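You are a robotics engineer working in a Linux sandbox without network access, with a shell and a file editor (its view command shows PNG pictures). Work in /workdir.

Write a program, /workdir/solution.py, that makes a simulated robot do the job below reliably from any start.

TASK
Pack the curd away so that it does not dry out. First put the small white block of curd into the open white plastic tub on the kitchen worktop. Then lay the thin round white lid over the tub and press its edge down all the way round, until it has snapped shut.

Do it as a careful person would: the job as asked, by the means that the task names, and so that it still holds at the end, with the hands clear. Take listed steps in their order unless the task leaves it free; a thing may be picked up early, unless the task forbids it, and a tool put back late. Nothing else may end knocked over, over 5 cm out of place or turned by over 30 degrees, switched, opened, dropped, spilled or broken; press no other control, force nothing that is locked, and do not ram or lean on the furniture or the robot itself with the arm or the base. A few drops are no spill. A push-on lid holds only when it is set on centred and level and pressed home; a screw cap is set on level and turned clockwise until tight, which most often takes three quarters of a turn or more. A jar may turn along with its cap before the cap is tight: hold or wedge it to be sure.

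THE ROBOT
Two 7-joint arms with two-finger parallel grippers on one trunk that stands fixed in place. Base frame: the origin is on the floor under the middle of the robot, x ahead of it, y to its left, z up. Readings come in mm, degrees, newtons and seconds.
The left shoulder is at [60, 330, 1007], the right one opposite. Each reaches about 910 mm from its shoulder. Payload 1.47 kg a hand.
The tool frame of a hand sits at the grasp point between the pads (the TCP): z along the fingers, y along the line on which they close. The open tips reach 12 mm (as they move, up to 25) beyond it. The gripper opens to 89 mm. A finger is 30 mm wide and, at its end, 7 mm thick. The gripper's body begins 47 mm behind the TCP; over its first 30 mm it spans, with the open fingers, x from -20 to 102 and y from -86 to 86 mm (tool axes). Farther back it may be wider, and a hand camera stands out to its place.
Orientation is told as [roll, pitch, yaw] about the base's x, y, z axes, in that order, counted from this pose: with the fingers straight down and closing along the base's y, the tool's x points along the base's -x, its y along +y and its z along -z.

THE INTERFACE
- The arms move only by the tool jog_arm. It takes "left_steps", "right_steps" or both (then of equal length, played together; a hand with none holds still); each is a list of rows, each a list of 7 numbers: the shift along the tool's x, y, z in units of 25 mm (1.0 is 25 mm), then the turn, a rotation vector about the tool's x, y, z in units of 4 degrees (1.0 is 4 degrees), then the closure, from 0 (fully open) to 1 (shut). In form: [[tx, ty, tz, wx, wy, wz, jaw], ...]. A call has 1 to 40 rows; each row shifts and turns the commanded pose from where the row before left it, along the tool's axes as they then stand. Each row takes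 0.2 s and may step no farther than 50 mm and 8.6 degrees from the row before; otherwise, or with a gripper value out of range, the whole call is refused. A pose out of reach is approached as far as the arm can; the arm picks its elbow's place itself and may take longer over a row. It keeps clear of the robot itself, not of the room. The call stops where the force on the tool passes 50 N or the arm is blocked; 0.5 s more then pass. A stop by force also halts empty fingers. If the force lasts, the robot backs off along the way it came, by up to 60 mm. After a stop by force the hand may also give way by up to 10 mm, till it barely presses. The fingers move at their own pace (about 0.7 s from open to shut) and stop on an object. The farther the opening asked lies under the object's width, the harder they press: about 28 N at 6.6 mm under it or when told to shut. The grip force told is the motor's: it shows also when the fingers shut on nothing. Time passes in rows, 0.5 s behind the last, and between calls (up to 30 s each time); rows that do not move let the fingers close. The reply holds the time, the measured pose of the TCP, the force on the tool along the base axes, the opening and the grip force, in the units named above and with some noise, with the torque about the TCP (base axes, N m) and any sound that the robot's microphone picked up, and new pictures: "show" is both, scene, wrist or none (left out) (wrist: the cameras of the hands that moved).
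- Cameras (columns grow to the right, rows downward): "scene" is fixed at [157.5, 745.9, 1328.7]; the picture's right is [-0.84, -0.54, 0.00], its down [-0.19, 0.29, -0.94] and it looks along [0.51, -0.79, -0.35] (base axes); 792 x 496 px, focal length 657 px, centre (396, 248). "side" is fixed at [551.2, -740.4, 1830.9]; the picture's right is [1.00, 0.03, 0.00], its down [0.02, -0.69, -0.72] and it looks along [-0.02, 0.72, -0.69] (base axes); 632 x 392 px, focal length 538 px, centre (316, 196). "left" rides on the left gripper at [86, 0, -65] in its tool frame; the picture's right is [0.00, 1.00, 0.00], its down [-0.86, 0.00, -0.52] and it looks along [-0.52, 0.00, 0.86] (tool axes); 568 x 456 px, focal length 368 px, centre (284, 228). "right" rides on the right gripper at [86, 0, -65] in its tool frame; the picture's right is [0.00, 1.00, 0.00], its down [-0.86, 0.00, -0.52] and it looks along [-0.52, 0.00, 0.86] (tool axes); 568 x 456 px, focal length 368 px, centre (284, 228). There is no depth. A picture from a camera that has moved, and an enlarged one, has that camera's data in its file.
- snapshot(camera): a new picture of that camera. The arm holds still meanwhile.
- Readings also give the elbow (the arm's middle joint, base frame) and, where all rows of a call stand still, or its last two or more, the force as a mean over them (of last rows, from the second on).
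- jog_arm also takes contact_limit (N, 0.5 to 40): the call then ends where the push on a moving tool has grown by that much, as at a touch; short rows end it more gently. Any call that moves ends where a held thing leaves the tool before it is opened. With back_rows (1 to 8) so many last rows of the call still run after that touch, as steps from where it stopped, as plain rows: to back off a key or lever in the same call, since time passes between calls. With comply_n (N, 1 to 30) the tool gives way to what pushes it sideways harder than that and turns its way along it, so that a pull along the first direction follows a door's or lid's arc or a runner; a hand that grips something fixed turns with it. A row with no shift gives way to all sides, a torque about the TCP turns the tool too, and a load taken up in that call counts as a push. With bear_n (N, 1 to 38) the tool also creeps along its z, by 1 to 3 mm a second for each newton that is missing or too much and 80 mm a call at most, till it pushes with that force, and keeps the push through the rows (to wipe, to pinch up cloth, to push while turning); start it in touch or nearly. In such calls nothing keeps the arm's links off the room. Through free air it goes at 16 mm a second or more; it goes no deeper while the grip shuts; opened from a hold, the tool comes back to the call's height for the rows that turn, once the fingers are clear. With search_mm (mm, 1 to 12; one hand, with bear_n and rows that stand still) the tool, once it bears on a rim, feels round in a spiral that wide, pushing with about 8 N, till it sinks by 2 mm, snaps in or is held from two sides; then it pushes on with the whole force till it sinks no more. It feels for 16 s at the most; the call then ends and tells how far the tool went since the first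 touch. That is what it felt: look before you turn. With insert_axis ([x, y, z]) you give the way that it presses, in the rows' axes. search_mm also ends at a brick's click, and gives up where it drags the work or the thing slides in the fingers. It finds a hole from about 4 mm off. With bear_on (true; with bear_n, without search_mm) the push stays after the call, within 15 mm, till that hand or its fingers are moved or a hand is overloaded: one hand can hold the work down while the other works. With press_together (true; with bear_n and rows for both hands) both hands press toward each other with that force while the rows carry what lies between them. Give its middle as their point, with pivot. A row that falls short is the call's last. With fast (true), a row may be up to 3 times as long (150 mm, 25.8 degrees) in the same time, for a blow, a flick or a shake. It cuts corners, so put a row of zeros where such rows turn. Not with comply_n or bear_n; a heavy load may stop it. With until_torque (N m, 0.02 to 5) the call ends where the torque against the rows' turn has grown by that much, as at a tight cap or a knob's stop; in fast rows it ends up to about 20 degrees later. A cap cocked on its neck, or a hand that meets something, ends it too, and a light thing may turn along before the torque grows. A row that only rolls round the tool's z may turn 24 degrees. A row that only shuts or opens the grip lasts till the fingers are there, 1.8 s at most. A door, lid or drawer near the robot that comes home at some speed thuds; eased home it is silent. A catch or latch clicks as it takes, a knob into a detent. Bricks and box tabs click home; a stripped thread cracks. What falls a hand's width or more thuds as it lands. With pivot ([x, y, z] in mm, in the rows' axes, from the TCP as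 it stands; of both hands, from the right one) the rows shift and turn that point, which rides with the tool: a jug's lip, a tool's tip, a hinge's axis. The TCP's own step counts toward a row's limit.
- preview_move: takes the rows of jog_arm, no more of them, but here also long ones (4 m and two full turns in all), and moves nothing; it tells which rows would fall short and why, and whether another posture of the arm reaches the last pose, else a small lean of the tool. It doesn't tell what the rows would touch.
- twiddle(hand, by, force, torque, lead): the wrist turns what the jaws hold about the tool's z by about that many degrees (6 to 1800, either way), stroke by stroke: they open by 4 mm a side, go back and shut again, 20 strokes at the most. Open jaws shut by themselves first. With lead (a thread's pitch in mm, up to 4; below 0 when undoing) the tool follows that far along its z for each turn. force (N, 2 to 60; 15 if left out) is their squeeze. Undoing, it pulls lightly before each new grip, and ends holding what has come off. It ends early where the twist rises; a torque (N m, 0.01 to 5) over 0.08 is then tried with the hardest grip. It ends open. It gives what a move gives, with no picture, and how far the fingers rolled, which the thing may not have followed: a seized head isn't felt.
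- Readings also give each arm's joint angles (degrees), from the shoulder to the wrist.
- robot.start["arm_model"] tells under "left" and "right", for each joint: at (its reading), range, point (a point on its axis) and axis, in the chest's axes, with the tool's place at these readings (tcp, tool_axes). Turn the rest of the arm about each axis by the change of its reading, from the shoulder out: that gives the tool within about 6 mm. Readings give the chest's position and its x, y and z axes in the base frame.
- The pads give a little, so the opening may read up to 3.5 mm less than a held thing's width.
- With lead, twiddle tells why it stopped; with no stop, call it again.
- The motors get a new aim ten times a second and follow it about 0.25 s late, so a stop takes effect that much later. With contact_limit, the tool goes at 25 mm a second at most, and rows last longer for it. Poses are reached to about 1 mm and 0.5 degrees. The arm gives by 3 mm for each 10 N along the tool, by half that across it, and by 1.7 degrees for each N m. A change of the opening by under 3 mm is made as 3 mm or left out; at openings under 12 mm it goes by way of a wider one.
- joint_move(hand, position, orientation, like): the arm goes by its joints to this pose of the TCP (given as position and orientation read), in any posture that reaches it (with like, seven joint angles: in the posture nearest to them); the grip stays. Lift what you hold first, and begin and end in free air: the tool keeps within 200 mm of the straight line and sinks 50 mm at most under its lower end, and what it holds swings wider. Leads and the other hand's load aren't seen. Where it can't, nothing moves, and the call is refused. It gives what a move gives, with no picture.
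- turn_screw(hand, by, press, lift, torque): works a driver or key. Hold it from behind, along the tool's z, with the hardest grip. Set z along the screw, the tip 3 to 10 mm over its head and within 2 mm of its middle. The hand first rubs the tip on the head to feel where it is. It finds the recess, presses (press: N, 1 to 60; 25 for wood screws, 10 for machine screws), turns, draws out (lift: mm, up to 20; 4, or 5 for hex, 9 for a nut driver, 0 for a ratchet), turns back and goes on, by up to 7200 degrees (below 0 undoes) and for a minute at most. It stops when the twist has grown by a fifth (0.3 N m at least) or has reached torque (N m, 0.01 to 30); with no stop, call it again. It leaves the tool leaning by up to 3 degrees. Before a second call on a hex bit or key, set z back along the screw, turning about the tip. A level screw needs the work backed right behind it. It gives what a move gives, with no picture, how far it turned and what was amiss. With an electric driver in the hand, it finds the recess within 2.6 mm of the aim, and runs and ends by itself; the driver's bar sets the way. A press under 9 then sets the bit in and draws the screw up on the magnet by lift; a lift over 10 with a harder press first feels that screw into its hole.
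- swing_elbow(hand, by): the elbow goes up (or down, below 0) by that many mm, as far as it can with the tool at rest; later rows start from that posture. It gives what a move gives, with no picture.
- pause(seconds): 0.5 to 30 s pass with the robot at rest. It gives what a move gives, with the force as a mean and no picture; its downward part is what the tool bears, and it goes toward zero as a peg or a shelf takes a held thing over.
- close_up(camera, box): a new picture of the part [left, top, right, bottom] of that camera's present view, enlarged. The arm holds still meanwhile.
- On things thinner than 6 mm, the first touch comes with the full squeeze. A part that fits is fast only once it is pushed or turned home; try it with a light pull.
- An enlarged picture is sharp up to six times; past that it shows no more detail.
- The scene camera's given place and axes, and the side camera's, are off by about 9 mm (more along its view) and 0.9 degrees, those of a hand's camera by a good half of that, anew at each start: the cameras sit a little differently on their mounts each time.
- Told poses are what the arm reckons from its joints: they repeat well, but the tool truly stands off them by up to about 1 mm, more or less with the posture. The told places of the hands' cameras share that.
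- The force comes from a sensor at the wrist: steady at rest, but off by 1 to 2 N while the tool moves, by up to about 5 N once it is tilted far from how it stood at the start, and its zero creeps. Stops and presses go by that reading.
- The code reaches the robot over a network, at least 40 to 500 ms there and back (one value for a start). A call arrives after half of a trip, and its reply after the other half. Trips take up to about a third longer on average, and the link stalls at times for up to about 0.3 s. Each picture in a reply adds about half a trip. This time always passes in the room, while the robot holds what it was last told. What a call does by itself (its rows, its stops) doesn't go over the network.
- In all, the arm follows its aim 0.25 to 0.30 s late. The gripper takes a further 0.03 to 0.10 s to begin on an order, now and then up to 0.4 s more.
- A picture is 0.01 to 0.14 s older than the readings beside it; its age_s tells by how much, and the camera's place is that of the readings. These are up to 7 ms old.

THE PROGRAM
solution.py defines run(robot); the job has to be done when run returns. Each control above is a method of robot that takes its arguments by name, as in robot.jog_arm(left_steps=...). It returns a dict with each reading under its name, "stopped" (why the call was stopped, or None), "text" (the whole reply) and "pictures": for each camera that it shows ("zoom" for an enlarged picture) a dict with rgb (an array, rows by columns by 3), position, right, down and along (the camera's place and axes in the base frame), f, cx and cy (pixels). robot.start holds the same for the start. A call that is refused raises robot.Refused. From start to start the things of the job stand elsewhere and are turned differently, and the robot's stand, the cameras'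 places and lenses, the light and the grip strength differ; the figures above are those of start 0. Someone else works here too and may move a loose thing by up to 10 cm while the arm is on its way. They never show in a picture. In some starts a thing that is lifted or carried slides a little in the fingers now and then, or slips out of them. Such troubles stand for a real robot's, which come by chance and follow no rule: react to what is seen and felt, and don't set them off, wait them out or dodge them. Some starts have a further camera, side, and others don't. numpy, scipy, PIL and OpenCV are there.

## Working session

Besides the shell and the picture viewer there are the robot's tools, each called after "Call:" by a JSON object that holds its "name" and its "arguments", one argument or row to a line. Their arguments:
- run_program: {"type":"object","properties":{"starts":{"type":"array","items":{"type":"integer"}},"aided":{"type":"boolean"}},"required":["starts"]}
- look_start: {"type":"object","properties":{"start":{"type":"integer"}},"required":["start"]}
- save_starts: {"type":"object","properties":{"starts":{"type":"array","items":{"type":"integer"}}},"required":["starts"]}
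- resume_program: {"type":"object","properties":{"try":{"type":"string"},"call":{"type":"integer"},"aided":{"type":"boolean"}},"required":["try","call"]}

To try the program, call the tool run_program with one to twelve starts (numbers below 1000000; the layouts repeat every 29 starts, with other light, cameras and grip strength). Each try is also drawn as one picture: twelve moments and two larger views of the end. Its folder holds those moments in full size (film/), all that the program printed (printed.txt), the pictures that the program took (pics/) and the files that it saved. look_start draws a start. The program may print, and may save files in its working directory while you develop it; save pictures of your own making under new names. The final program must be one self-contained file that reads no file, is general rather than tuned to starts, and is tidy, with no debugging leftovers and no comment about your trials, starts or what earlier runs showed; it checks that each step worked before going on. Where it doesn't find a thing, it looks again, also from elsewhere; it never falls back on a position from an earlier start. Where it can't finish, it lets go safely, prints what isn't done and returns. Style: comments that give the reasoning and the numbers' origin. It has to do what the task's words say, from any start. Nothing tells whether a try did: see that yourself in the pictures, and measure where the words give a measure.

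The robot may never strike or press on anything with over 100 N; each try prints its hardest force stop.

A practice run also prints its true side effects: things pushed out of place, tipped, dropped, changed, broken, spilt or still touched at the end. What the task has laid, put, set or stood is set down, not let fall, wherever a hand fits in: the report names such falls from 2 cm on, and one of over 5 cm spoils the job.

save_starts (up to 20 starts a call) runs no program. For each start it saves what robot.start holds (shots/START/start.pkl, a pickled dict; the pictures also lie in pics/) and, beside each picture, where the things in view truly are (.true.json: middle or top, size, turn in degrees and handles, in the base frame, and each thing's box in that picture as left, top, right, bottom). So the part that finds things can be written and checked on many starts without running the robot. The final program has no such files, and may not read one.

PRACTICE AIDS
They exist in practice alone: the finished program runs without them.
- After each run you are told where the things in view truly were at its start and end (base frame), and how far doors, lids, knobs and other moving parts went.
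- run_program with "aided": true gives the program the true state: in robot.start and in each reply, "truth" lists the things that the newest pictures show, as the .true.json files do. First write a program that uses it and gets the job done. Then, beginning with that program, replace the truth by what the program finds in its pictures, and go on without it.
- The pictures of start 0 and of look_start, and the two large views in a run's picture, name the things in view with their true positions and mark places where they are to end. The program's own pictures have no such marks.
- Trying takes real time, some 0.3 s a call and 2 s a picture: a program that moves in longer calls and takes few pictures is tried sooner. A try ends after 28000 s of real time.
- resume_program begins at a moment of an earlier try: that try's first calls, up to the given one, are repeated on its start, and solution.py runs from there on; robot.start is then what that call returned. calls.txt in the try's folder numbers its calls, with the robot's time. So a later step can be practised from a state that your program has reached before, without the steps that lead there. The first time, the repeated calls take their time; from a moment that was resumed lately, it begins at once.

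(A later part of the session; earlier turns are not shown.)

Call:
{"name": "resume_program", "arguments": {
  "try": "027_start6",
  "call": 97,
  "aided": true
}}

```text
start 6: the program ran to its end; ended at 185 s after 16 calls; force stops 0; side effects: none; picture: runs/028_start6/film.png
truly, at the start (base frame, mm): curd block middle [701.0, 295.0, 850.0], turned 91.0 degrees; cream tub middle [686.0, 129.0, 891.0], turned 82.0 degrees; stereo tuning knob middle [777.0, 278.0, 1020.0], turned to 0.0 degrees (shut 0.0, open 270.0); cream tub cap middle [630.0, -100.0, 835.0], turned 180.0 degrees; stereo volume knob middle [778.0, 373.0, 1020.0], turned to 0.0 degrees (shut 0.0, open 240.0)
truly, at the end (base frame, mm): curd block middle [695.0, 137.0, 854.0], turned 91.0 degrees; cream tub middle [681.0, 129.0, 891.0], turned 82.0 degrees; cream tub cap middle [683.0, 129.0, 956.0], turned -180.0 degrees; stereo tuning knob middle [777.0, 278.0, 1020.0], turned to 0.0 degrees (shut 0.0, open 270.0); far cassette flap middle [781.0, 308.0, 911.0], turned to -0.0 degrees (shut 0.0, open 38.0); stereo volume knob middle [778.0, 373.0, 1020.0], turned to 0.0 degrees (shut 0.0, open 240.0); middle kitchen drawer middle [708.0, 210.0, 725.0], slid to 0.0 (shut 0.0, open 343.0); near cassette flap middle [781.0, 438.0, 911.0], turned to -0.0 degrees (shut 0.0, open 38.0); stereo middle [919.0, 373.0, 998.0], turned -90.0 degrees; stereo power knob middle [777.0, 468.0, 1020.0], turned to 0.0 degrees (shut 0.0, open 70.0); glue bottle middle [880.0, 423.0, 1215.0], turned 180.0 degrees; far kitchen drawer middle [707.0, -210.0, 725.0], slid to 0.0 (shut 0.0, open 343.0)
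truly, parts that move: stereo tuning knob turns from 0 (shut) to 270 (open) degrees: 0 at the start, 0 to 0 on the way, 0 at the end; stereo volume knob turns from 0 (shut) to 240 (open) degrees: 0 at the start, 0 to 0 on the way, 0 at the end; far kitchen drawer slides from 0 (shut) to 343 (open) mm: 0 at the start, 0 to 0 on the way, 0 at the end; far cassette flap turns from 0 (shut) to 38 (open) degrees: -0 at the start, -0 to -0 on the way, -0 at the end; stereo power knob turns from 0 (shut) to 70 (open) degrees: 0 at the start, 0 to 0 on the way, 0 at the end; near cassette flap turns from 0 (shut) to 38 (open) degrees: -0 at the start, -0 to -0 on the way, -0 at the end; middle kitchen drawer slides from 0 (shut) to 343 (open) mm: 0 at the start, 0 to 0 on the way, 0 at the end; near kitchen drawer slides from 0 (shut) to 343 (open) mm: 0 at the start, 0 to 0 on the way, 0 at the end
0 [685.3 129.  982.9] [0.3, 0.1, 0.3] [685.0, 129.0, 956.0] 4 [684.0, 129.0] 0 False
touch [685.1 128.8 973.2] [0.0, -0.1, 1.2] [685.0, 129.0, 957.0] 0 [684.0, 129.0] 0 False
0 [685.1 128.8 973.2] [0.8, -0.2, 2.1] [685.0, 129.0, 957.0] 0 [684.0, 129.0] 0 False
2 [686.9 128.6 973.1] [-0.3, -0.7, 1.6] [686.0, 129.0, 957.0] 0 [684.0, 129.0] 0 False
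2 [688.4 128.9 973. ] [-0.4, 0.2, 2.9] [688.0, 129.0, 957.0] 0 [685.0, 129.0] 0 False
2 [690.7 128.6 973. ] [-0.8, -0.4, 2.7] [689.0, 129.0, 957.0] 0 [685.0, 128.0] 0 False
-2 [689.8 128.7 972.7] [0.8, 0.2, 2.8] [689.0, 129.0, 957.0] 0 [685.0, 128.0] 0 False
-2 [686.8 128.9 972.6] [0.7, -0.7, 2.5] [687.0, 129.0, 957.0] 0 [684.0, 129.0] 0 False
-2 [685.3 128.7 972.6] [1.3, 0.2, 2.6] [686.0, 129.0, 957.0] 0 [683.0, 129.0] 0 False
-2 [683.2 128.6 972.9] [0.3, 0.4, 3.1] [684.0, 129.0, 957.0] 0 [682.0, 129.0] 0 False
-2 [680.8 128.7 972.8] [0.9, -0.4, 2.8] [681.0, 129.0, 957.0] 0 [681.0, 129.0] 0 False
-2 [679.7 128.9 972.8] [0.8, 0.2, 2.8] [681.0, 129.0, 957.0] 0 [680.0, 129.0] 0 False
press [679.2 128.6 970.9] [-5.4, 2.5, 24.4] [682.0, 129.0, 956.0] 1 [680.0, 129.0] 0 False
```

```bash
cd /workdir/dev; ls; wc -l p*.py
```

```text
L.pkl
b.sh
dbg.py
e1.py
e10.py
e11.py
e12.py
e13.py
e14.py
e15.py
e16.py
e17.py
e2.py
e3.py
e4.py
e5.py
e6.py
e7.py
e8.py
e9.py
ed.py
last.sh
lg.sh
lib.py
mk.sh
mont.py
p1_base.py
p2_robot.py
p3_vision.py
p4_find.py
p5_job.py
t1.py
t10.py
t11.py
t12.py
t13.py
t14.py
t15.py
t16.py
t17.py
t2.py
t3.py
t4.py
t5.py
t6.py
t7.py
t8.py
t9.py
tl.py
  273 p1_base.py
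  192 p2_robot.py
  123 p3_vision.py
  159 p4_find.py
  570 p5_job.py
 1317 total
```

```bash
cd /workdir/dev; cat p1_base.py p2_robot.py
```

```text
"""Put the curd into the tub, lay the lid on and press it shut.

Plan
  1. Look down on the worktop, find the furniture, tub, lid and curd, and correct the mounts
     of the two hand cameras from several views of a circle of known size.
  2. Take the curd gently by its top and lower it as far into the tub as the hand fits.
  3. The lid is wider than the jaws: draw it over the worktop's edge, pinch it by its faces,
     hook its far edge over the tub's rim and draw the fingers out.
  4. Press across the lid until it snaps, then press its edge down all the way round.
Each step is checked by camera or touch and repeated from a fresh look if it failed.

Units are mm, degrees and newtons, in the base frame unless the tool frame is named.
"""
import itertools

import cv2
import numpy as np
from scipy.optimize import least_squares
from scipy.spatial.transform import Rotation

# Measured sizes of the things.
TOP = 830.0                       # height of the worktop
RIM = TOP + 122.0                 # height of the tub's rim
TUB_FLOOR = TOP + 4.0
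TUB_R, TUB_FOOT_R = 67.0, 60.5    # outer radius at the rim and at the foot
LID_R, LID_H = 71.0, 9.7
LID_SEATED = RIM + 5.0            # the lid's top when its skirt hangs round the rim
CURD_W, CURD_H = 53.5, 40.0       # a lumpy block, 55 by 52 in plan
CURD_R = 33.0                     # to its corners

OVERLAP = 30.0                    # the fingertips reach this far down the curd, well past its bulge
CURD_GIVE = 2.0                   # it gives by this many mm for each newton of grip
BITE = 10.0                       # how far they reach in over the lid's edge
LAID = RIM + 23.0                 # height of the pinch when laying: the lower finger, 11 mm thick, opens clear of the rim
DIP = 8.0                         # with the 3 degrees that the lid sags, this slope puts its far edge on the rim
OVERSHOOT = 6.0                   # it is lowered this far beyond the middle, so that the far skirt drops outside the rim
CARRY = RIM + 35.0                # height of the underside of what is carried over the tub

OPEN = 89.0                       # widest opening of the jaws
CAMERA = np.array([86.0, 0.0, -65.0])              # a hand's camera in the tool frame
CAMERA_TILT = 31.2                                 # it looks this far from the tool's z, toward the fingers
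WRIST = 270.0                                      # from the TCP back to the wrist
STRETCHED = 22.0                                   # the elbow's reading when the arm is nearly straight
DOWN = np.diag([-1.0, 1.0, -1.0])                  # the tool's axes at orientation [0, 0, 0]
UP = np.array([0.0, 0.0, 1.0])
SIDE = {"left": 1, "right": -1}
OTHER = {"left": "right", "right": "left"}


class Failed(Exception):
    """A step could not be done; the message says why."""


class OutOfReach(Failed):
    """A camera cannot be brought to a place."""


# ---------------------------------------------------------------- geometry

def at(xy, z):
    return np.array([xy[0], xy[1], z], float)


def bearing(degrees):
    """Level unit vector(s) at this angle from the base's x."""
    a = np.radians(degrees)
    return np.stack([np.cos(a), np.sin(a), np.zeros_like(a)], -1)


def turn(vector):
    return Rotation.from_rotvec(vector, degrees=True).as_matrix()


def turn_between(a, b):
    """Rotation vector, in a's axes, that takes the axes a to the axes b."""
    return Rotation.from_matrix(a.T @ b).as_rotvec(degrees=True)


def distance(a, b):
    """Distance in plan."""
    return float(np.hypot(a[0] - b[0], a[1] - b[1]))


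def downward(yaw, lean=0.0, sideways=0.0):
    """Fingers down and the camera on the side opposite to the bearing `yaw`.

    `lean` swings the fingertips toward that bearing and keeps the closing line level;
    `sideways` swings them along the closing line.
    """
    return turn(UP * yaw) @ turn([sideways, 0, 0]) @ turn([0, -lean, 0]) @ DOWN


def level(heading, dip=0.0):
    """Fingers pointing along `heading`, `dip` below level, one over the other; camera on the left."""
    z = bearing(heading) * np.cos(np.radians(dip)) - UP * np.sin(np.radians(dip))
    x = bearing(heading + 90.0)
    return np.column_stack([x, np.cross(z, x), z])


def tip_reach(width):
    """How far the fingertips stand beyond the TCP. They swing on 55 mm links: 12 open, 25 nearly shut."""
    return np.sqrt(55.0 ** 2 - (width / 2 - 9.0) ** 2) - 30.0


PINCHED = np.array([0.0, 0.0, tip_reach(LID_H) - BITE + LID_R])    # the held lid's middle in the tool frame


def fingertip(axes, width):
    """From the TCP to the middle of the fingertips' lowest edge (a finger is 30 mm wide)."""
    return axes @ [-15.0 * np.clip(axes[2, 0] / 0.05, -1, 1), 0.0, tip_reach(width)]


def hand_balls(width):
    """The hand as balls (x, y, z, radius) in the tool frame, measured from pictures of it."""
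    tip, half = tip_reach(width), width / 2
    knuckle = np.array([48.0 + 0.37 * width, -46.0 - 0.0021 * width ** 2])
    root = np.array([half + 10, tip - 45])
    balls = []
    for s in (-1, 1):
        for x in (-11, 0, 11):
            balls += [(x, s * (half + 4), tip - 4, 4), (x, s * (half + 6), tip - 16, 6),
                      (x, s * (half + 6), tip - 30, 6)]
        balls += [(0, s * y, z, 7) for y, z in np.linspace(root, knuckle, 6)]
        balls += [(0, s * y, z, 8) for y, z in np.linspace(knuckle, (50, -80), 3)]
        balls += [(x, s * y, -57, 10) for x in (-13, 13) for y in (0, 21, 42)]
        balls += [(0, s * 22, -82, 30), (0, s * 17, -118, 35)]
        balls += [(-45, s * 8, z, 14) for z in (-91, -111)]           # box opposite the camera
    balls += [(0, 0, -155, 40), (0, 0, -195, 42)]                     # flange and wrist
    balls += [(45, 0, -113, 7), (58, 0, -104, 7), (71, 0, -96, 7)]    # the camera's strut
    balls += [(92, 0, -74, 22), (100, 0, -84, 20)]                    # the camera
    return np.array(balls, float)


def lid_balls(centre):
    """The lid between level fingers as balls in the tool frame, thick enough to cover its sag."""
    ring = (LID_R - 8) * bearing(np.arange(0, 360, 20.0))[:, [0, 2, 1]]
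    return np.column_stack([centre + np.vstack([ring, ring / 2]), np.full(36, 8.0)])


def placed(balls, position, axes):
    return np.column_stack([balls[:, :3] @ axes.T + position, balls[:, 3]])


class Arm:
    """Kinematics of one arm, from the model in robot.start."""

    def __init__(self, start, hand):
        model = start["arm_model"][hand]
        chest, origin = np.array(start["chest axes"]).T, np.array(start["chest position"])
        self.zero = np.array(model["at"])
        self.low, self.high = np.array(model["range"]).T
        self.points = np.array(model["point"]) @ chest.T + origin
        self.axes = np.array(model["axis"]) @ chest.T
        self.axes /= np.linalg.norm(self.axes, axis=1)[:, None]
        self.tcp = chest @ model["tcp"] + origin
        self.tool = chest @ np.array(model["tool_axes"]).T

    def forward(self, joints):
        """The TCP, the tool's axes, and each joint's point and axis."""
        rotation, shift, points, axes = np.eye(3), np.zeros(3), [], []
        for step, point, axis in zip(turn(self.axes * (joints - self.zero)[:, None]),
                                     self.points, self.axes):
            points.append(rotation @ point + shift)
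            axes.append(rotation @ axis)
            shift = shift + rotation @ (point - step @ point)
            rotation = rotation @ step
        return rotation @ self.tcp + shift, rotation @ self.tool, np.array(points), np.array(axes)

    def solve(self, position, axes, seed, relax=0):
        """Joint angles near `seed` for a pose, or None.

        For the first `relax` rounds the spare freedom lifts the elbow and keeps off the joints' ends.
        """
        joints, low, high = np.array(seed, float), self.low + 6, self.high - 6
        for k in range(relax + 25):
            tcp, tool, points, joint_axes = self.forward(joints)
            error = np.r_[(position - tcp) / 300, np.radians(tool @ turn_between(tool, axes))]
            if k >= relax and np.abs(error).max() < 0.002:
                return joints
            jacobian = np.vstack([np.cross(joint_axes, tcp - points).T / 300, joint_axes.T])
            wish = np.zeros(7)
            if k < relax:
                wish[:3] = 0.3 * np.cross(joint_axes[:3], points[3] - points[:3])[:, 2] / 300
                wish += 0.02 * (np.maximum(low + 15 - joints, 0) - np.maximum(joints - high + 15, 0))
            for _ in range(2):    # a joint that would pass its end is left out on the second go
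                inverse = jacobian.T @ np.linalg.inv(jacobian @ jacobian.T + 1e-3 * np.eye(6))
                step = np.degrees(inverse @ (error - jacobian @ wish) + wish)
                stuck = ((joints <= low) & (step < 0)) | ((joints >= high) & (step > 0))
                if not stuck.any():
                    break
                jacobian[:, stuck], wish[stuck] = 0, 0
            joints = np.clip(joints + step * min(1, 20 / (np.abs(step).max() + 1e-9)), low, high)
        return None

    def postures(self, position, axes):
        """Elbow-up postures for a pose: the wrist unflipped for a downward hand, flipped for a level one."""
        reach = position - self.points[0]
        if np.linalg.norm(position - WRIST * axes[:, 2] - self.points[1]) > 800:    # far out of reach
            return []
        swing = np.degrees(np.arctan2(reach[1], reach[0])) * np.sign(self.axes[0, 2])
        flat = axes[2, 2] > -0.35
        found = []
        for twist, bend in [(-140, 70), (140, 70)] if flat else [(0, 70)]:
            seed = np.array([swing, 25, 0, 120 if flat else 95, twist, bend, 0], float)
            _, tool, _, joint_axes = self.forward(seed)
            roll = turn_between(tool, axes)[2] * np.sign(joint_axes[6] @ tool[:, 2])
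            for last in [roll] if abs(roll) < 130 else [roll, -roll]:
                seed[6] = np.clip(last, -160, 160)
                joints = self.solve(position, axes, seed, relax=20)
                if joints is not None and joints[3] > STRETCHED + 6:
                    found.append(joints)
        return found

    def balls(self, joints):
        """Elbow, forearm and wrist as balls; the radii take in the motors' housings."""
        _, _, points, axes = self.forward(joints)
        elbow, wrist = points[3], points[5]
        kink = wrist - axes[4] * ((wrist - elbow) @ axes[4]) * 0.75
        head = points[6] + axes[6] * ((wrist - points[6]) @ axes[6])
        return np.array([[*elbow, 75], [*wrist, 68], [*head, 55]]
                        + [[*p, 55] for p in np.linspace(kink, wrist, 5)[:-1]])


class Room:
    """What the hands must keep clear of. The robot stands square to the worktop.

    Three landmarks are found in the pictures: the worktop's front edge, the seam between its
    two slabs (the wire rack is fixed to the right one) and the side of the wooden crate (the
    stereo stands behind it). The furniture is measured from them.
    """

    def __init__(self, edge, crate, seam=None):
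        self.edge, self.crate = edge, crate
        self.stereo = crate - 240                               # the stereo's right side
        self.end = -415.0 if seam is None else seam - 615       # the worktop's right end
        self.tub = None
        e, s, far = edge, self.stereo, 2000
        rack = far if seam is None else seam - 113
        self.worktop = np.array([[e - 1, far, -far, far, 0, TOP]], float)
        self.furniture = np.array([
            [e + 262, far, s - 3, far, TOP, 1168],                      # stereo
            [e + 245, far, s + 12, far, 865, 965],                      # its cassette flaps
            [e + 235, far, s + 20, far, 995, 1045],                     # its knobs
            [e + 320, far, s, far, 1168, 1340],                         # what stands on it
            [e + 290, far, -far, rack, TOP, 1350],                      # wire rack
            [e + 250, far, -far, far, 1340, far],                       # wall cupboards
            [e - 17, e + 237, crate, far, TOP, 945],                    # crate
            [e - 17, e + 27, crate, crate + 40, TOP, 1002],             # its corner posts
            [e + 195, e + 237, crate, crate + 40, TOP, 1002],
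            [e - 17, e + 237, crate + 380, crate + 420, TOP, 1002],
            [e - 40, far, -far, self.end - 30, 0, 1000],                # side table with baskets
            [-200, 135, -430, 430, 0, 742],                             # the robot's own stand
        ], float)

    def clearance(self, balls, tub=True, worktop=True):
        """Smallest gap between the balls and the room."""
        boxes = np.vstack([self.furniture, self.worktop]) if worktop else self.furniture
        p, r = balls[:, None, :3], balls[:, 3]
        out = np.maximum(np.maximum(boxes[:, 0::2] - p, p - boxes[:, 1::2]), 0)
        gap = (np.linalg.norm(out, axis=2).min(1) - r).min()
        if tub and self.tub is not None:
            radial = np.maximum(np.hypot(*(balls[:, :2] - self.tub).T) - LID_R, 0)
            gap = min(gap, (np.hypot(radial, np.maximum(balls[:, 2] - LID_SEATED, 0)) - r).min())
        return float(gap)


def wall_gap(balls):
    """Smallest gap between the balls and the wall of the open tub, with its axis at x = y = 0."""
    heights = np.minimum(balls[:, 2], RIM)
    wall = np.interp(heights, [TOP, RIM], [TUB_FOOT_R, TUB_R]) - 1.5
    return float((np.hypot(np.hypot(*balls[:, :2].T) - wall, balls[:, 2] - heights) - balls[:, 3]).min())


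# ---------------------------------------------------------------- moving

class Hands:
    """The robot's controls as moves to poses, with the latest readings."""

    def __init__(self, robot):
        self.robot = robot
        self.state = dict(robot.start)
        self.arms = {hand: Arm(robot.start, hand) for hand in SIDE}
        self.asked = {hand: OPEN for hand in SIDE}                # the opening last asked for
        self.load = {hand: np.zeros((0, 4)) for hand in SIDE}     # what it holds, as balls in the tool frame
        self.mount = {hand: np.zeros(6) for hand in SIDE}         # correction of its camera
        self.room = Room(edge=500.0, crate=200.0)                 # on the safe side, until it is seen
        self.snapped = False

    def call(self, control, **arguments):
        reply = getattr(self.robot, control)(**arguments)
        self.state.update(reply)
        self.snapped |= any(line.startswith("heard") and "snap" in line
                            for line in reply["text"].splitlines())
        return reply

    def pose(self, hand):
        angles = self.state[hand + "_orientation"]
        return (np.array(self.state[hand + "_position"], float),
                Rotation.from_euler("xyz", angles, degrees=True).as_matrix() @ DOWN)

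    def joints(self, hand):
        return np.array(self.state[hand + "_joint angles"], float)

    def width(self, hand):
        return self.state[hand + "_gripper_width"]

    def squeeze(self, hand):
        return self.state[hand + "_finger_force"]

    def holds(self, hand):
        """True while what the hand took is still between its fingers."""
        return len(self.load[hand]) > 0 and self.squeeze(hand) > 1.0 and self.width(hand) > 5.0

    def shape(self, hand):
        balls = hand_balls(self.width(hand))
        return np.vstack([balls, self.load[hand]]) if self.holds(hand) else balls

    def closure(self, hand):
        return float(np.clip(1 - self.asked[hand] / OPEN, 0, 1))

    def grip(self, hand, width):
        if abs(width - self.asked[hand]) > 1:
            self.asked[hand] = width
            self.call("jog_arm", **{hand + "_steps": [[0.0] * 6 + [self.closure(hand)]] * 3})

    def line(self, hand, position, axes=None, step=25.0, **options):
        """Straight to a pose, `step` mm a row. True if the move was stopped on the way."""
        for _ in range(4):
            start, now = self.pose(hand)
            spin = np.zeros(3) if axes is None else turn_between(now, axes)
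            count = int(np.clip(np.ceil(max(np.linalg.norm(position - start) / step,
                                            np.linalg.norm(spin) / 6.0)), 1, 39))
            rows = []
            for _ in range(count):
                shift = now.T @ (position - start) / count
                rows.append([*map(float, shift / 25), *map(float, spin / count / 4), self.closure(hand)])
                now = now @ turn(spin / count)
            rows.append([0.0] * 6 + [self.closure(hand)])
            stopped = self.call("jog_arm", **{hand + "_steps": rows}, **options)["stopped"]
            if not stopped or "left the tool" not in str(stopped):
                return bool(stopped)
            # A thing that only shifts between the pads stops the move too; it goes on if the grip holds.
            self.call("pause", seconds=0.5)
            if not self.holds(hand):
                raise Failed(f"what the {hand} hand held slipped out")
        return True

    def move(self, hand, position, axes=None, step=25.0, within=3.0):
        """A straight move through free air, which has to arrive."""
        for _ in range(3):
            if self.line(hand, position, axes, step):
                break
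            if np.linalg.norm(self.pose(hand)[0] - position) < within:
                return
        raise Failed(f"the {hand} hand did not get where it was sent")

    def shift(self, hand, by, step=15.0, **options):
        return self.line(hand, self.pose(hand)[0] + by, step=step, **options)

    def gap(self, hand, joints, shape=None, **what):
        """Smallest gap between the room and the arm with its hand, in this posture."""
        arm = self.arms[hand]
        shape = self.shape(hand) if shape is None else shape
        return min(self.room.clearance(placed(shape, *arm.forward(joints)[:2]), **what),
                   self.room.clearance(arm.balls(joints)))

    def posture(self, hand, position, axes, margin=20.0, shape=None):
        """The posture with the highest elbow that keeps `margin` from the room, or None."""
        arm = self.arms[hand]
        shape = self.shape(hand) if shape is None else shape
        if self.room.clearance(placed(shape, position, axes)) <= margin:
            return None
        free = [q for q in arm.postures(position, axes) if self.gap(hand, q, shape) > margin]
        return max(free, key=lambda q: arm.forward(q)[2][3, 2], default=None)

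    def sweep(self, hand, joints, positions, shape=None, **what):
        """Smallest gap while the tool goes from this posture straight through the positions; -1 if it cannot."""
        arm = self.arms[hand]
        start, axes = arm.forward(joints)[:2]
        least = np.inf
        for end in positions:
            for position in np.linspace(start, end, int(np.linalg.norm(end - start) / 20) + 2)[1:]:
                joints = arm.solve(position, axes, joints)
                if joints is None or joints[3] < STRETCHED:
                    return -1.0
                least = min(least, self.gap(hand, joints, shape, **what))
            start = end
        return least

    def transfer(self, hand, joints):
        """To a posture in free air, by the joints; by way of a higher or nearer place if need be."""
        arm = self.arms[hand]
        if np.abs(joints - self.joints(hand)).max() < 1:
            return

        def detours(q):
            position, axes = arm.forward(q)[:2]
            for x, z in ((self.room.edge + 130, 1070), (self.room.edge - 60, 1130)):
                aside = arm.solve(np.array([min(position[0], x), position[1], max(position[2], z)]), axes, q)
                if aside is not None:
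                    yield [aside]

        def free(a, b):
            least = min(20.0, self.gap(hand, a) - 2, self.gap(hand, b) - 2)
            return all(self.gap(hand, q) > least for q in np.linspace(a, b, 25))

        ways = itertools.product([[], *detours(self.joints(hand))], [[], *detours(joints)])
        for route in sorted((first + last + [joints] for first, last in ways), key=len):
            if not all(map(free, [self.joints(hand)] + route, route)):
                continue
            try:
                for q in route:
                    position, axes = arm.forward(q)[:2]
                    angles = Rotation.from_matrix(axes @ DOWN).as_euler("xyz", degrees=True)
                    if self.call("joint_move", hand=hand, position=position.tolist(),
                                 orientation=angles.tolist(), like=q.tolist())["stopped"]:
                        raise Failed(f"the {hand} arm was stopped on its way")
                return
            except self.robot.Refused:
                continue
        raise Failed(f"no free way for the {hand} arm")

    def back_off(self, hand):
        """Into free air after a step went wrong: straight up over the tub, elsewhere back along the fingers."""
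        position, axes = self.pose(hand)
        if position[2] < RIM + 50 and position[0] > self.room.edge - 70:
            in_tub = self.room.tub is not None and distance(position, self.room.tub) < 45 and axes[2, 2] < -0.5
            if in_tub or self.holds(hand) and position[2] > RIM:
                self.shift(hand, (RIM + (85 if in_tub else 50) - position[2]) * UP)
            elif not self.holds(hand) or axes[2, 2] < -0.5:
                self.shift(hand, -70 * axes[:, 2])

    def park(self, hand):
        """Out of the other hand's way, beside the robot and short of the worktop."""
        position = np.array([400.0, 450.0 * SIDE[hand], 1190.0])
        if np.linalg.norm(self.pose(hand)[0] - position) > 20:
            self.transfer(hand, self.arms[hand].postures(position, downward(180, -20))[0])

    def picture(self, hand):
        return View(self.call("snapshot", camera=hand)["pictures"][hand], self.mount[hand], self.shape(hand))

    def azimuth(self, hand, point):
        reach = point[:2] - self.arms[hand].points[1, :2]
        return float(np.degrees(np.arctan2(reach[1], reach[0])))

    def look(self, hand, point, height=280.0, swing=0.0, slant=0.0):
        """A picture of `point` from `height` above it.

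        The camera leans back by `slant`, or as much more as the room and the reach demand;
        `swing` turns the hand about the line of sight.
        """
        shape = self.shape(hand) if self.holds(hand) else hand_balls(OPEN)
        for more, higher in itertools.product((0, 8, 16, 24, 32, 40), (0, 70)):
            for toward in (self.azimuth(hand, point), 0.0):
                tip = turn(-(slant + more) * bearing(toward + 90))
                axes = tip @ downward(180 + toward + swing, -CAMERA_TILT)
                joints = self.posture(hand, point + (height + higher) * tip @ UP - axes @ CAMERA, axes, 20.0, shape)
                if joints is not None:
                    self.transfer(hand, joints)
                    if not self.holds(hand):    # open fingers leave the middle of the picture free
                        self.grip(hand, OPEN)
                    return self.picture(hand)
        raise OutOfReach(f"the {hand} camera cannot be brought over {np.round(point[:2])}")
```

```bash
cd /workdir/dev; cat p3_vision.py p4_find.py
```

```text
# ---------------------------------------------------------------- seeing

class View:
    """A picture with its camera; `mount` (a shift and a turn in the camera's axes) corrects the told place."""

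    def __init__(self, picture, mount, hand):
        self.picture, self.hand = picture, hand    # `hand`: the balls of the hand and its load
        told = np.array([picture["right"], picture["down"], picture["along"]], float)
        self.position = picture["position"] + mount[:3] @ told
        self.axes = turn(mount[3:]).T @ told
        self.f, self.centre = picture["f"], np.array([picture["cx"], picture["cy"]])
        self._colours = None

    def remounted(self, mount):
        return View(self.picture, mount, self.hand)

    def colours(self):
        """The picture, smoothed, plus 12 to damp the grain in the dark; NaN where the fingers are."""
        if self._colours is None:
            image = cv2.GaussianBlur(self.picture["rgb"].astype(np.float32), (0, 0), 0.7) + 12
            fingers = np.zeros(image.shape[:2], np.uint8)
            sight = turn([0, -CAMERA_TILT, 0]) @ turn([0, 0, 90])
            for (x, y, z), r in zip((self.hand[:, :3] - CAMERA) @ sight, self.hand[:, 3]):
                if z > 40:    # 6 mm are added for the error of the mount
                    u, v = self.centre + self.f * np.array([x, y]) / z
                    cv2.circle(fingers, (int(u), int(v)), int(self.f * (r + 6) / z), 1, -1)
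            image[fingers > 0] = np.nan
            self._colours = image
        return self._colours

    def pixel(self, points):
        local = (points - self.position) @ self.axes.T
        return self.centre + self.f * local[..., :2] / np.maximum(local[..., 2:], 1.0)

    def on_plane(self, pixels, z):
        rays = np.concatenate([(pixels - self.centre) / self.f, np.ones_like(pixels[..., :1])], -1) @ self.axes
        return self.position + rays * ((z - self.position[2]) / rays[..., 2])[..., None]

    def sample(self, points):
        """The colours where a grid of points shows; NaN where it does not."""
        pixels = (self.pixel(points) - 0.5).astype(np.float32)
        return cv2.remap(self.colours(), pixels[..., 0], pixels[..., 1], cv2.INTER_LINEAR,
                         borderValue=(np.nan,) * 3)

    def plan(self, z, xs, ys):
        """The picture as a map of the plane at height z: rows along x, columns along y."""
        x, y = np.meshgrid(xs, ys, indexing="ij")
        return self.sample(np.stack([x, y, np.full_like(x, z)], -1))


def brightness(colours):
    """On a log scale, so that differences do not depend on the light."""
    return np.log(colours.mean(-1))


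class Ring:
    """A level circle fitted to the outline of the lid, or of the tub's rim or foot.

    `share` is the part of the round on which the outline was found, `scale` its size over the true
    size (more than 1: it is nearer to the camera than thought).
    """

    def __init__(self, view, centre, radius, z):
        self.view, self.centre, self.scale, self.share = view, np.array(centre[:2], float), 1.0, 0.0
        around = bearing(np.arange(0, 360, 3.0))
        play = 0.002 if radius == TUB_FOOT_R else 0.08    # a short arc does not tell its size
        for band in (7.0, 4.0, 2.5):
            heights = np.full(len(around), float(z))
            if radius == LID_R:    # where the lid's skirt faces the camera, its foot is the outline
                facing = around @ (view.position - at(self.centre, z)) > radius
                heights -= np.where(facing, LID_H, 1.0)
            offsets = np.arange(-band, band + 0.01, 0.25)
            points = at(self.centre, 0) + around[:, None] * (radius * self.scale + offsets)[:, None]
            points[..., 2] = heights[:, None]
            slope = np.nan_to_num(np.gradient(brightness(view.sample(points)), 0.25, axis=1))
            slope = cv2.GaussianBlur(slope, (0, 0), 1.5, sigmaY=0.5)
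            # White things end in a fall of brightness. The tub's rim may instead show as a
            # rise, 1 mm farther in, against its own shaded inside.
            strength = np.maximum(-slope, 0.6 * slope) if radius == TUB_R else -slope
            best, rows = strength.argmax(1), np.arange(len(around))
            good = (strength[rows, best] > 0.015) & (best > 0) & (best < len(offsets) - 1)
            if radius == TUB_FOOT_R:    # only the side that faces the camera shows
                good &= around @ (view.position - at(self.centre, z)) > radius + 30
            if good.sum() < 20:
                self.share = 0.0
                return
            self.pixels = view.pixel(points[rows, best])[good]
            self.radii = (radius - 1.0 * (slope[rows, best] > 0))[good]
            self.heights = heights[good]
            fit = least_squares(lambda g: self.misfit(view, g[:2], g[2]), [*self.centre, self.scale],
                                bounds=([-np.inf, -np.inf, 1 - play], [np.inf, np.inf, 1 + play]),
                                x_scale=[1, 1, 0.015], loss="cauchy", f_scale=1.0)
            self.centre, self.scale = fit.x[:2], fit.x[2]
            self.share = float((np.abs(fit.fun) < 1.2).sum() / len(around))

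    def misfit(self, view, centre, scale=1.0):
        return np.hypot(*(view.on_plane(self.pixels, self.heights)[:, :2] - centre).T) - self.radii * scale


def find_ring(view, radius, z, near, within, beyond=0.0):
    """The best circle of this radius at height z whose centre is `beyond` to `within` mm from `near`."""
    cell, half = 2.0, within + radius + 10
    xs, ys = (np.arange(c - half, c + half, cell) for c in near[:2])
    image = brightness(view.plan(z - (LID_H / 2 if radius == LID_R else 0), xs, ys))
    gx, gy = (np.nan_to_num(g) for g in np.gradient(image))
    # Every edge votes with its direction, doubled so that its sign does not matter; faint edges vote less.
    slope = gx + 1j * gy
    votes = slope ** 2 / (np.abs(slope) ** 2 + 0.02 ** 2)
    span = np.arange(-int(radius / cell) - 3, int(radius / cell) + 4) * cell
    spoke = span[:, None] + 1j * span[None, :]
    kernel = np.exp(-((np.abs(spoke) - radius) / 2.5) ** 2) * np.exp(2j * np.angle(spoke))
    score = sum(cv2.filter2D(part(votes).astype(np.float32), -1, part(kernel).astype(np.float32),
                             borderType=cv2.BORDER_CONSTANT) for part in (np.real, np.imag))
    away = np.hypot(xs[:, None] - near[0], ys[None, :] - near[1])
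    score[(away > within) | (away < beyond)] = -np.inf
    rings = []
    for _ in range(3):
        i, j = np.unravel_index(score.argmax(), score.shape)
        rings.append(Ring(view, (xs[i], ys[j]), radius, z))
        score[max(i - 3, 0):i + 4, max(j - 3, 0):j + 4] = -np.inf
    return max(rings, key=lambda ring: ring.share)


def fit_mount(rings):
    """The camera's mount that makes several views of one circle agree, and the worst view's misfit."""
    def misfits(guess):
        return [ring.misfit(ring.view.remounted(guess[:6]), guess[6:]) for ring in rings]

    def residuals(guess):
        # A view is good to about 0.5 mm, however many points it has; the mount is told to 5 to 8 mm and 0.5 degrees.
        views = [np.arcsinh(m / 1.5) * 1.5 / (0.5 * np.sqrt(len(m) / 2)) for m in misfits(guess)]
        return np.concatenate(views + [guess[:3] / [5.0, 5.0, 8.0], guess[3:6] / 0.5])

    best = least_squares(residuals, np.r_[np.zeros(6), rings[0].centre]).x
    return best[:6], max(np.median(np.abs(m)) for m in misfits(best))


def tint(colours):
    """Red against green and blue against green, on a log scale: the same in light and shade."""
    logs = np.log(colours)
    return logs[..., [0, 2]] - logs[..., [1]]


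def find_edge(view, near, within, ys):
    """The x of the worktop's front edge, where its grey gives way to the floor, or None."""
    xs = np.arange(near - within, near + within + 20, 0.5)
    colours = view.plan(TOP, xs, ys)
    if np.isfinite(colours[-30:, :, 0]).mean() < 0.2:
        return None
    grey = np.nanmedian(tint(colours[-30:]), axis=(0, 1))
    seen = np.isfinite(colours[..., 0])
    like = np.linalg.norm(np.nan_to_num(tint(colours)) - grey, axis=-1) < 0.11
    votes = ((like & seen).sum(1) - 0.5 * seen.sum(1)) / len(ys)
    # The edge is the cut that leaves the most grey behind it and the least before it.
    cut = np.cumsum(votes).argmin()
    if not 8 < cut < len(xs) - 30 or votes[cut - 8:cut].mean() > -0.1:
        return None
    return float(xs[cut])


def find_crate(view, edge):
    """The y of the crate's side, the first orange wood left of the worktop's middle, or of the view's end."""
    ys = np.arange(100.0, 700.0, 2.0)
    colours = view.plan(TOP, np.arange(edge + 50, edge + 200, 2.0), ys)
    shades = tint(colours)
    grey = np.nanmedian(shades[:, ys < 220], axis=(0, 1))
    wood = (shades - grey) @ [1, -1] > 0.18
    blocked = wood.mean(0) + np.isnan(colours[..., 0]).mean(0) > 0.7
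    return float(ys[blocked.argmax()] if blocked.any() else ys[-1])


def find_seam(views, edge, crate):
    """The y of the groove that runs from the worktop's edge to the wall, or None."""
    xs, ys = np.arange(edge + 10, edge + 260, 4.0), np.arange(-200.0, crate - 30, 0.5)
    scores = []
    for view in views:
        image = brightness(view.plan(TOP, xs, ys))
        groove = np.nan_to_num(np.minimum(np.roll(image, 6, 1), np.roll(image, -6, 1)) - image)
        scores.append((cv2.dilate(groove, np.ones((1, 5), np.uint8)) > 0.04).mean(0))
    score = np.max(scores, 0)
    return float(ys[score.argmax()]) if score.max() > 0.35 else None


def silhouette(view, z, xs, ys, rounds):
    """Which cells of a plan at height z are covered by the hull of these (centre, radius, height) circles."""
    points = np.vstack([at(c, h) + r * bearing(np.arange(0, 360, 10.0)) for c, r, h in rounds])
    flat = view.on_plane(view.pixel(points), z)
    cells = np.column_stack([(flat[:, 1] - ys[0]) / (ys[1] - ys[0]), (flat[:, 0] - xs[0]) / (xs[1] - xs[0])])
    hull = cv2.convexHull(np.clip(cells, -1e4, 1e4).round().astype(np.int32))
    return cv2.fillConvexPoly(np.zeros((len(xs), len(ys)), np.uint8), hull, 1) > 0


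def fit_block(view, outline, z):
    """Centre, turn and misfit of the curd-sized block whose outline, seen on the plane z, is nearest to this one."""
    corners = np.array(list(itertools.product((-1, 1), repeat=3)), float)
    body = np.vstack([corners * [CURD_W / 2 - 4, CURD_W / 2 - 4, CURD_H / 2 - 7],
                      corners * [CURD_W / 2 - 11, CURD_W / 2 - 11, CURD_H / 2],
                      bearing(np.arange(0, 360, 90.0)) * CURD_W / 2])
    ways = bearing(np.arange(0, 360, 10.0))[:, :2]
    middle, fits = (outline.max(0) + outline.min(0)) / 2, []
    for yaw in range(0, 90, 3):
        shape = view.on_plane(view.pixel(at(middle, z) + body @ turn(UP * yaw).T), z)[:, :2]
        gap = (outline @ ways.T).max(0) - (shape @ ways.T).max(0)
        shift = 2 * gap @ ways / len(ways)
        rest = gap - ways @ shift
        fits.append((np.hypot(rest.std(), 0.5 * rest.mean()), yaw, middle + shift))
    misfit, yaw, centre = min(fits, key=lambda fit: fit[0])
    return centre, float(yaw), float(misfit)


def trace_outline(view, centre, z):
    """The closed line round `centre` along which the brightness falls most sharply, shaded flanks included."""
    ways, radii = bearing(np.arange(0, 360, 5.0)), np.arange(18.0, 52.0, 0.5)
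    points = at(centre, z) + ways[:, None] * radii[:, None]
    fall = np.nan_to_num(-np.gradient(brightness(view.sample(points)), axis=1))
    gain = np.sqrt(np.maximum(fall - cv2.blur(fall, (17, 1)), 0))    # sharp steps count, slopes do not
    cost = 0.015 * np.abs(radii[:, None] - radii) ** 1.5
    total, links = np.zeros(len(radii)), []
    for row in np.tile(gain, (3, 1)):    # three times round, so that the middle lap closes on itself
        links.append((total - cost).argmax(1))
        total = (total - cost).max(1) + row
    path = [total.argmax()]
    for link in links[:0:-1]:
        path.append(link[path[-1]])
    return points[np.arange(len(ways)), path[::-1][len(ways):2 * len(ways)], :2]


def find_curd(view, room, lid):
    """Centre, turn, misfit and outline of the best curd-like bright patch on the worktop, or None."""
    z, cell = TOP + CURD_H / 2, 1.5
    xs, ys = np.arange(room.edge - 30, room.edge + 460, cell), np.arange(-450.0, room.crate + 15, cell)
    colours = view.plan(z, xs, ys)
    image = brightness(colours)
    x, y = np.meshgrid(xs, ys, indexing="ij")
    free = np.isfinite(image) & ((x < room.edge + 285) | (y < room.stereo + 15))
    if room.tub is not None:
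        free &= ~silhouette(view, z, xs, ys, [(room.tub, TUB_FOOT_R + 5, TOP), (room.tub, TUB_R + 5, RIM)])
    if lid is not None:
        free &= ~silhouette(view, z, xs, ys, [(lid, LID_R + 5, TOP), (lid, LID_R + 5, TOP + LID_H)])
    bare = free & (x > room.edge + 10)
    if bare.sum() < 3000:
        return None
    # The worktop's own brightness: a median over three times the curd's width.
    filled = np.where(bare, image, np.median(image[bare]))
    ground = cv2.medianBlur(np.clip(filled * 40, 0, 255).astype(np.uint8), 107) / 40.0
    pale = np.linalg.norm(np.nan_to_num(tint(colours)) - np.median(tint(colours[bare]), 0), axis=-1) < 0.2
    disc = cv2.getStructuringElement(cv2.MORPH_ELLIPSE, (5, 5))
    found = []
    for step in (0.1, 0.2, 0.3):
        mask = (free & pale & (np.nan_to_num(image) > ground + step)).astype(np.uint8)
        mask = cv2.morphologyEx(cv2.morphologyEx(mask, cv2.MORPH_OPEN, disc), cv2.MORPH_CLOSE, disc)
        count, labels, stats, _ = cv2.connectedComponentsWithStats(mask)
        for k in range(1, count):
            patch = labels == k
            # The curd is at least a third brighter than the grey worktop, and 50 mm across.
            if 1100 < stats[k, 4] * cell ** 2 < 5500 and np.nanpercentile((image - ground)[patch], 80) > 0.3:
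                centre = fit_block(view, np.column_stack([x[patch], y[patch]]), z)[0]
                outline = trace_outline(view, centre, z)
                found.append((*fit_block(view, outline, z), outline))
    return min((fit for fit in found if fit[2] < 5.0), key=lambda fit: fit[2], default=None)


def disc(view, centre, radius, z):
    """Brightness on a 1 mm grid over a level disc; NaN outside it."""
    span = np.arange(-radius, radius + 1.0)
    image = brightness(view.plan(z, centre[0] + span, centre[1] + span))
    return np.where(np.hypot(span[:, None], span) <= radius, image, np.nan)


def is_covered(view, centre):
    """True if an even surface lies at the height of the rim; an open tub is shaded inside."""
    low, high = np.nanpercentile(disc(view, centre, 55, RIM), [10, 90])
    return high - low < 0.2


def floor_relief(view, centre):
    """How uneven the middle of the tub's floor looks. Bare, it is smooth; the curd shows its outline."""
    image = disc(view, centre, 44, TUB_FLOOR + CURD_H / 2)
    fine, coarse = (cv2.GaussianBlur(image, (k, k), sigma) for k, sigma in ((5, 1.2), (13, 3.5)))
    return float(np.nanpercentile(np.abs(fine - coarse), 93))
```

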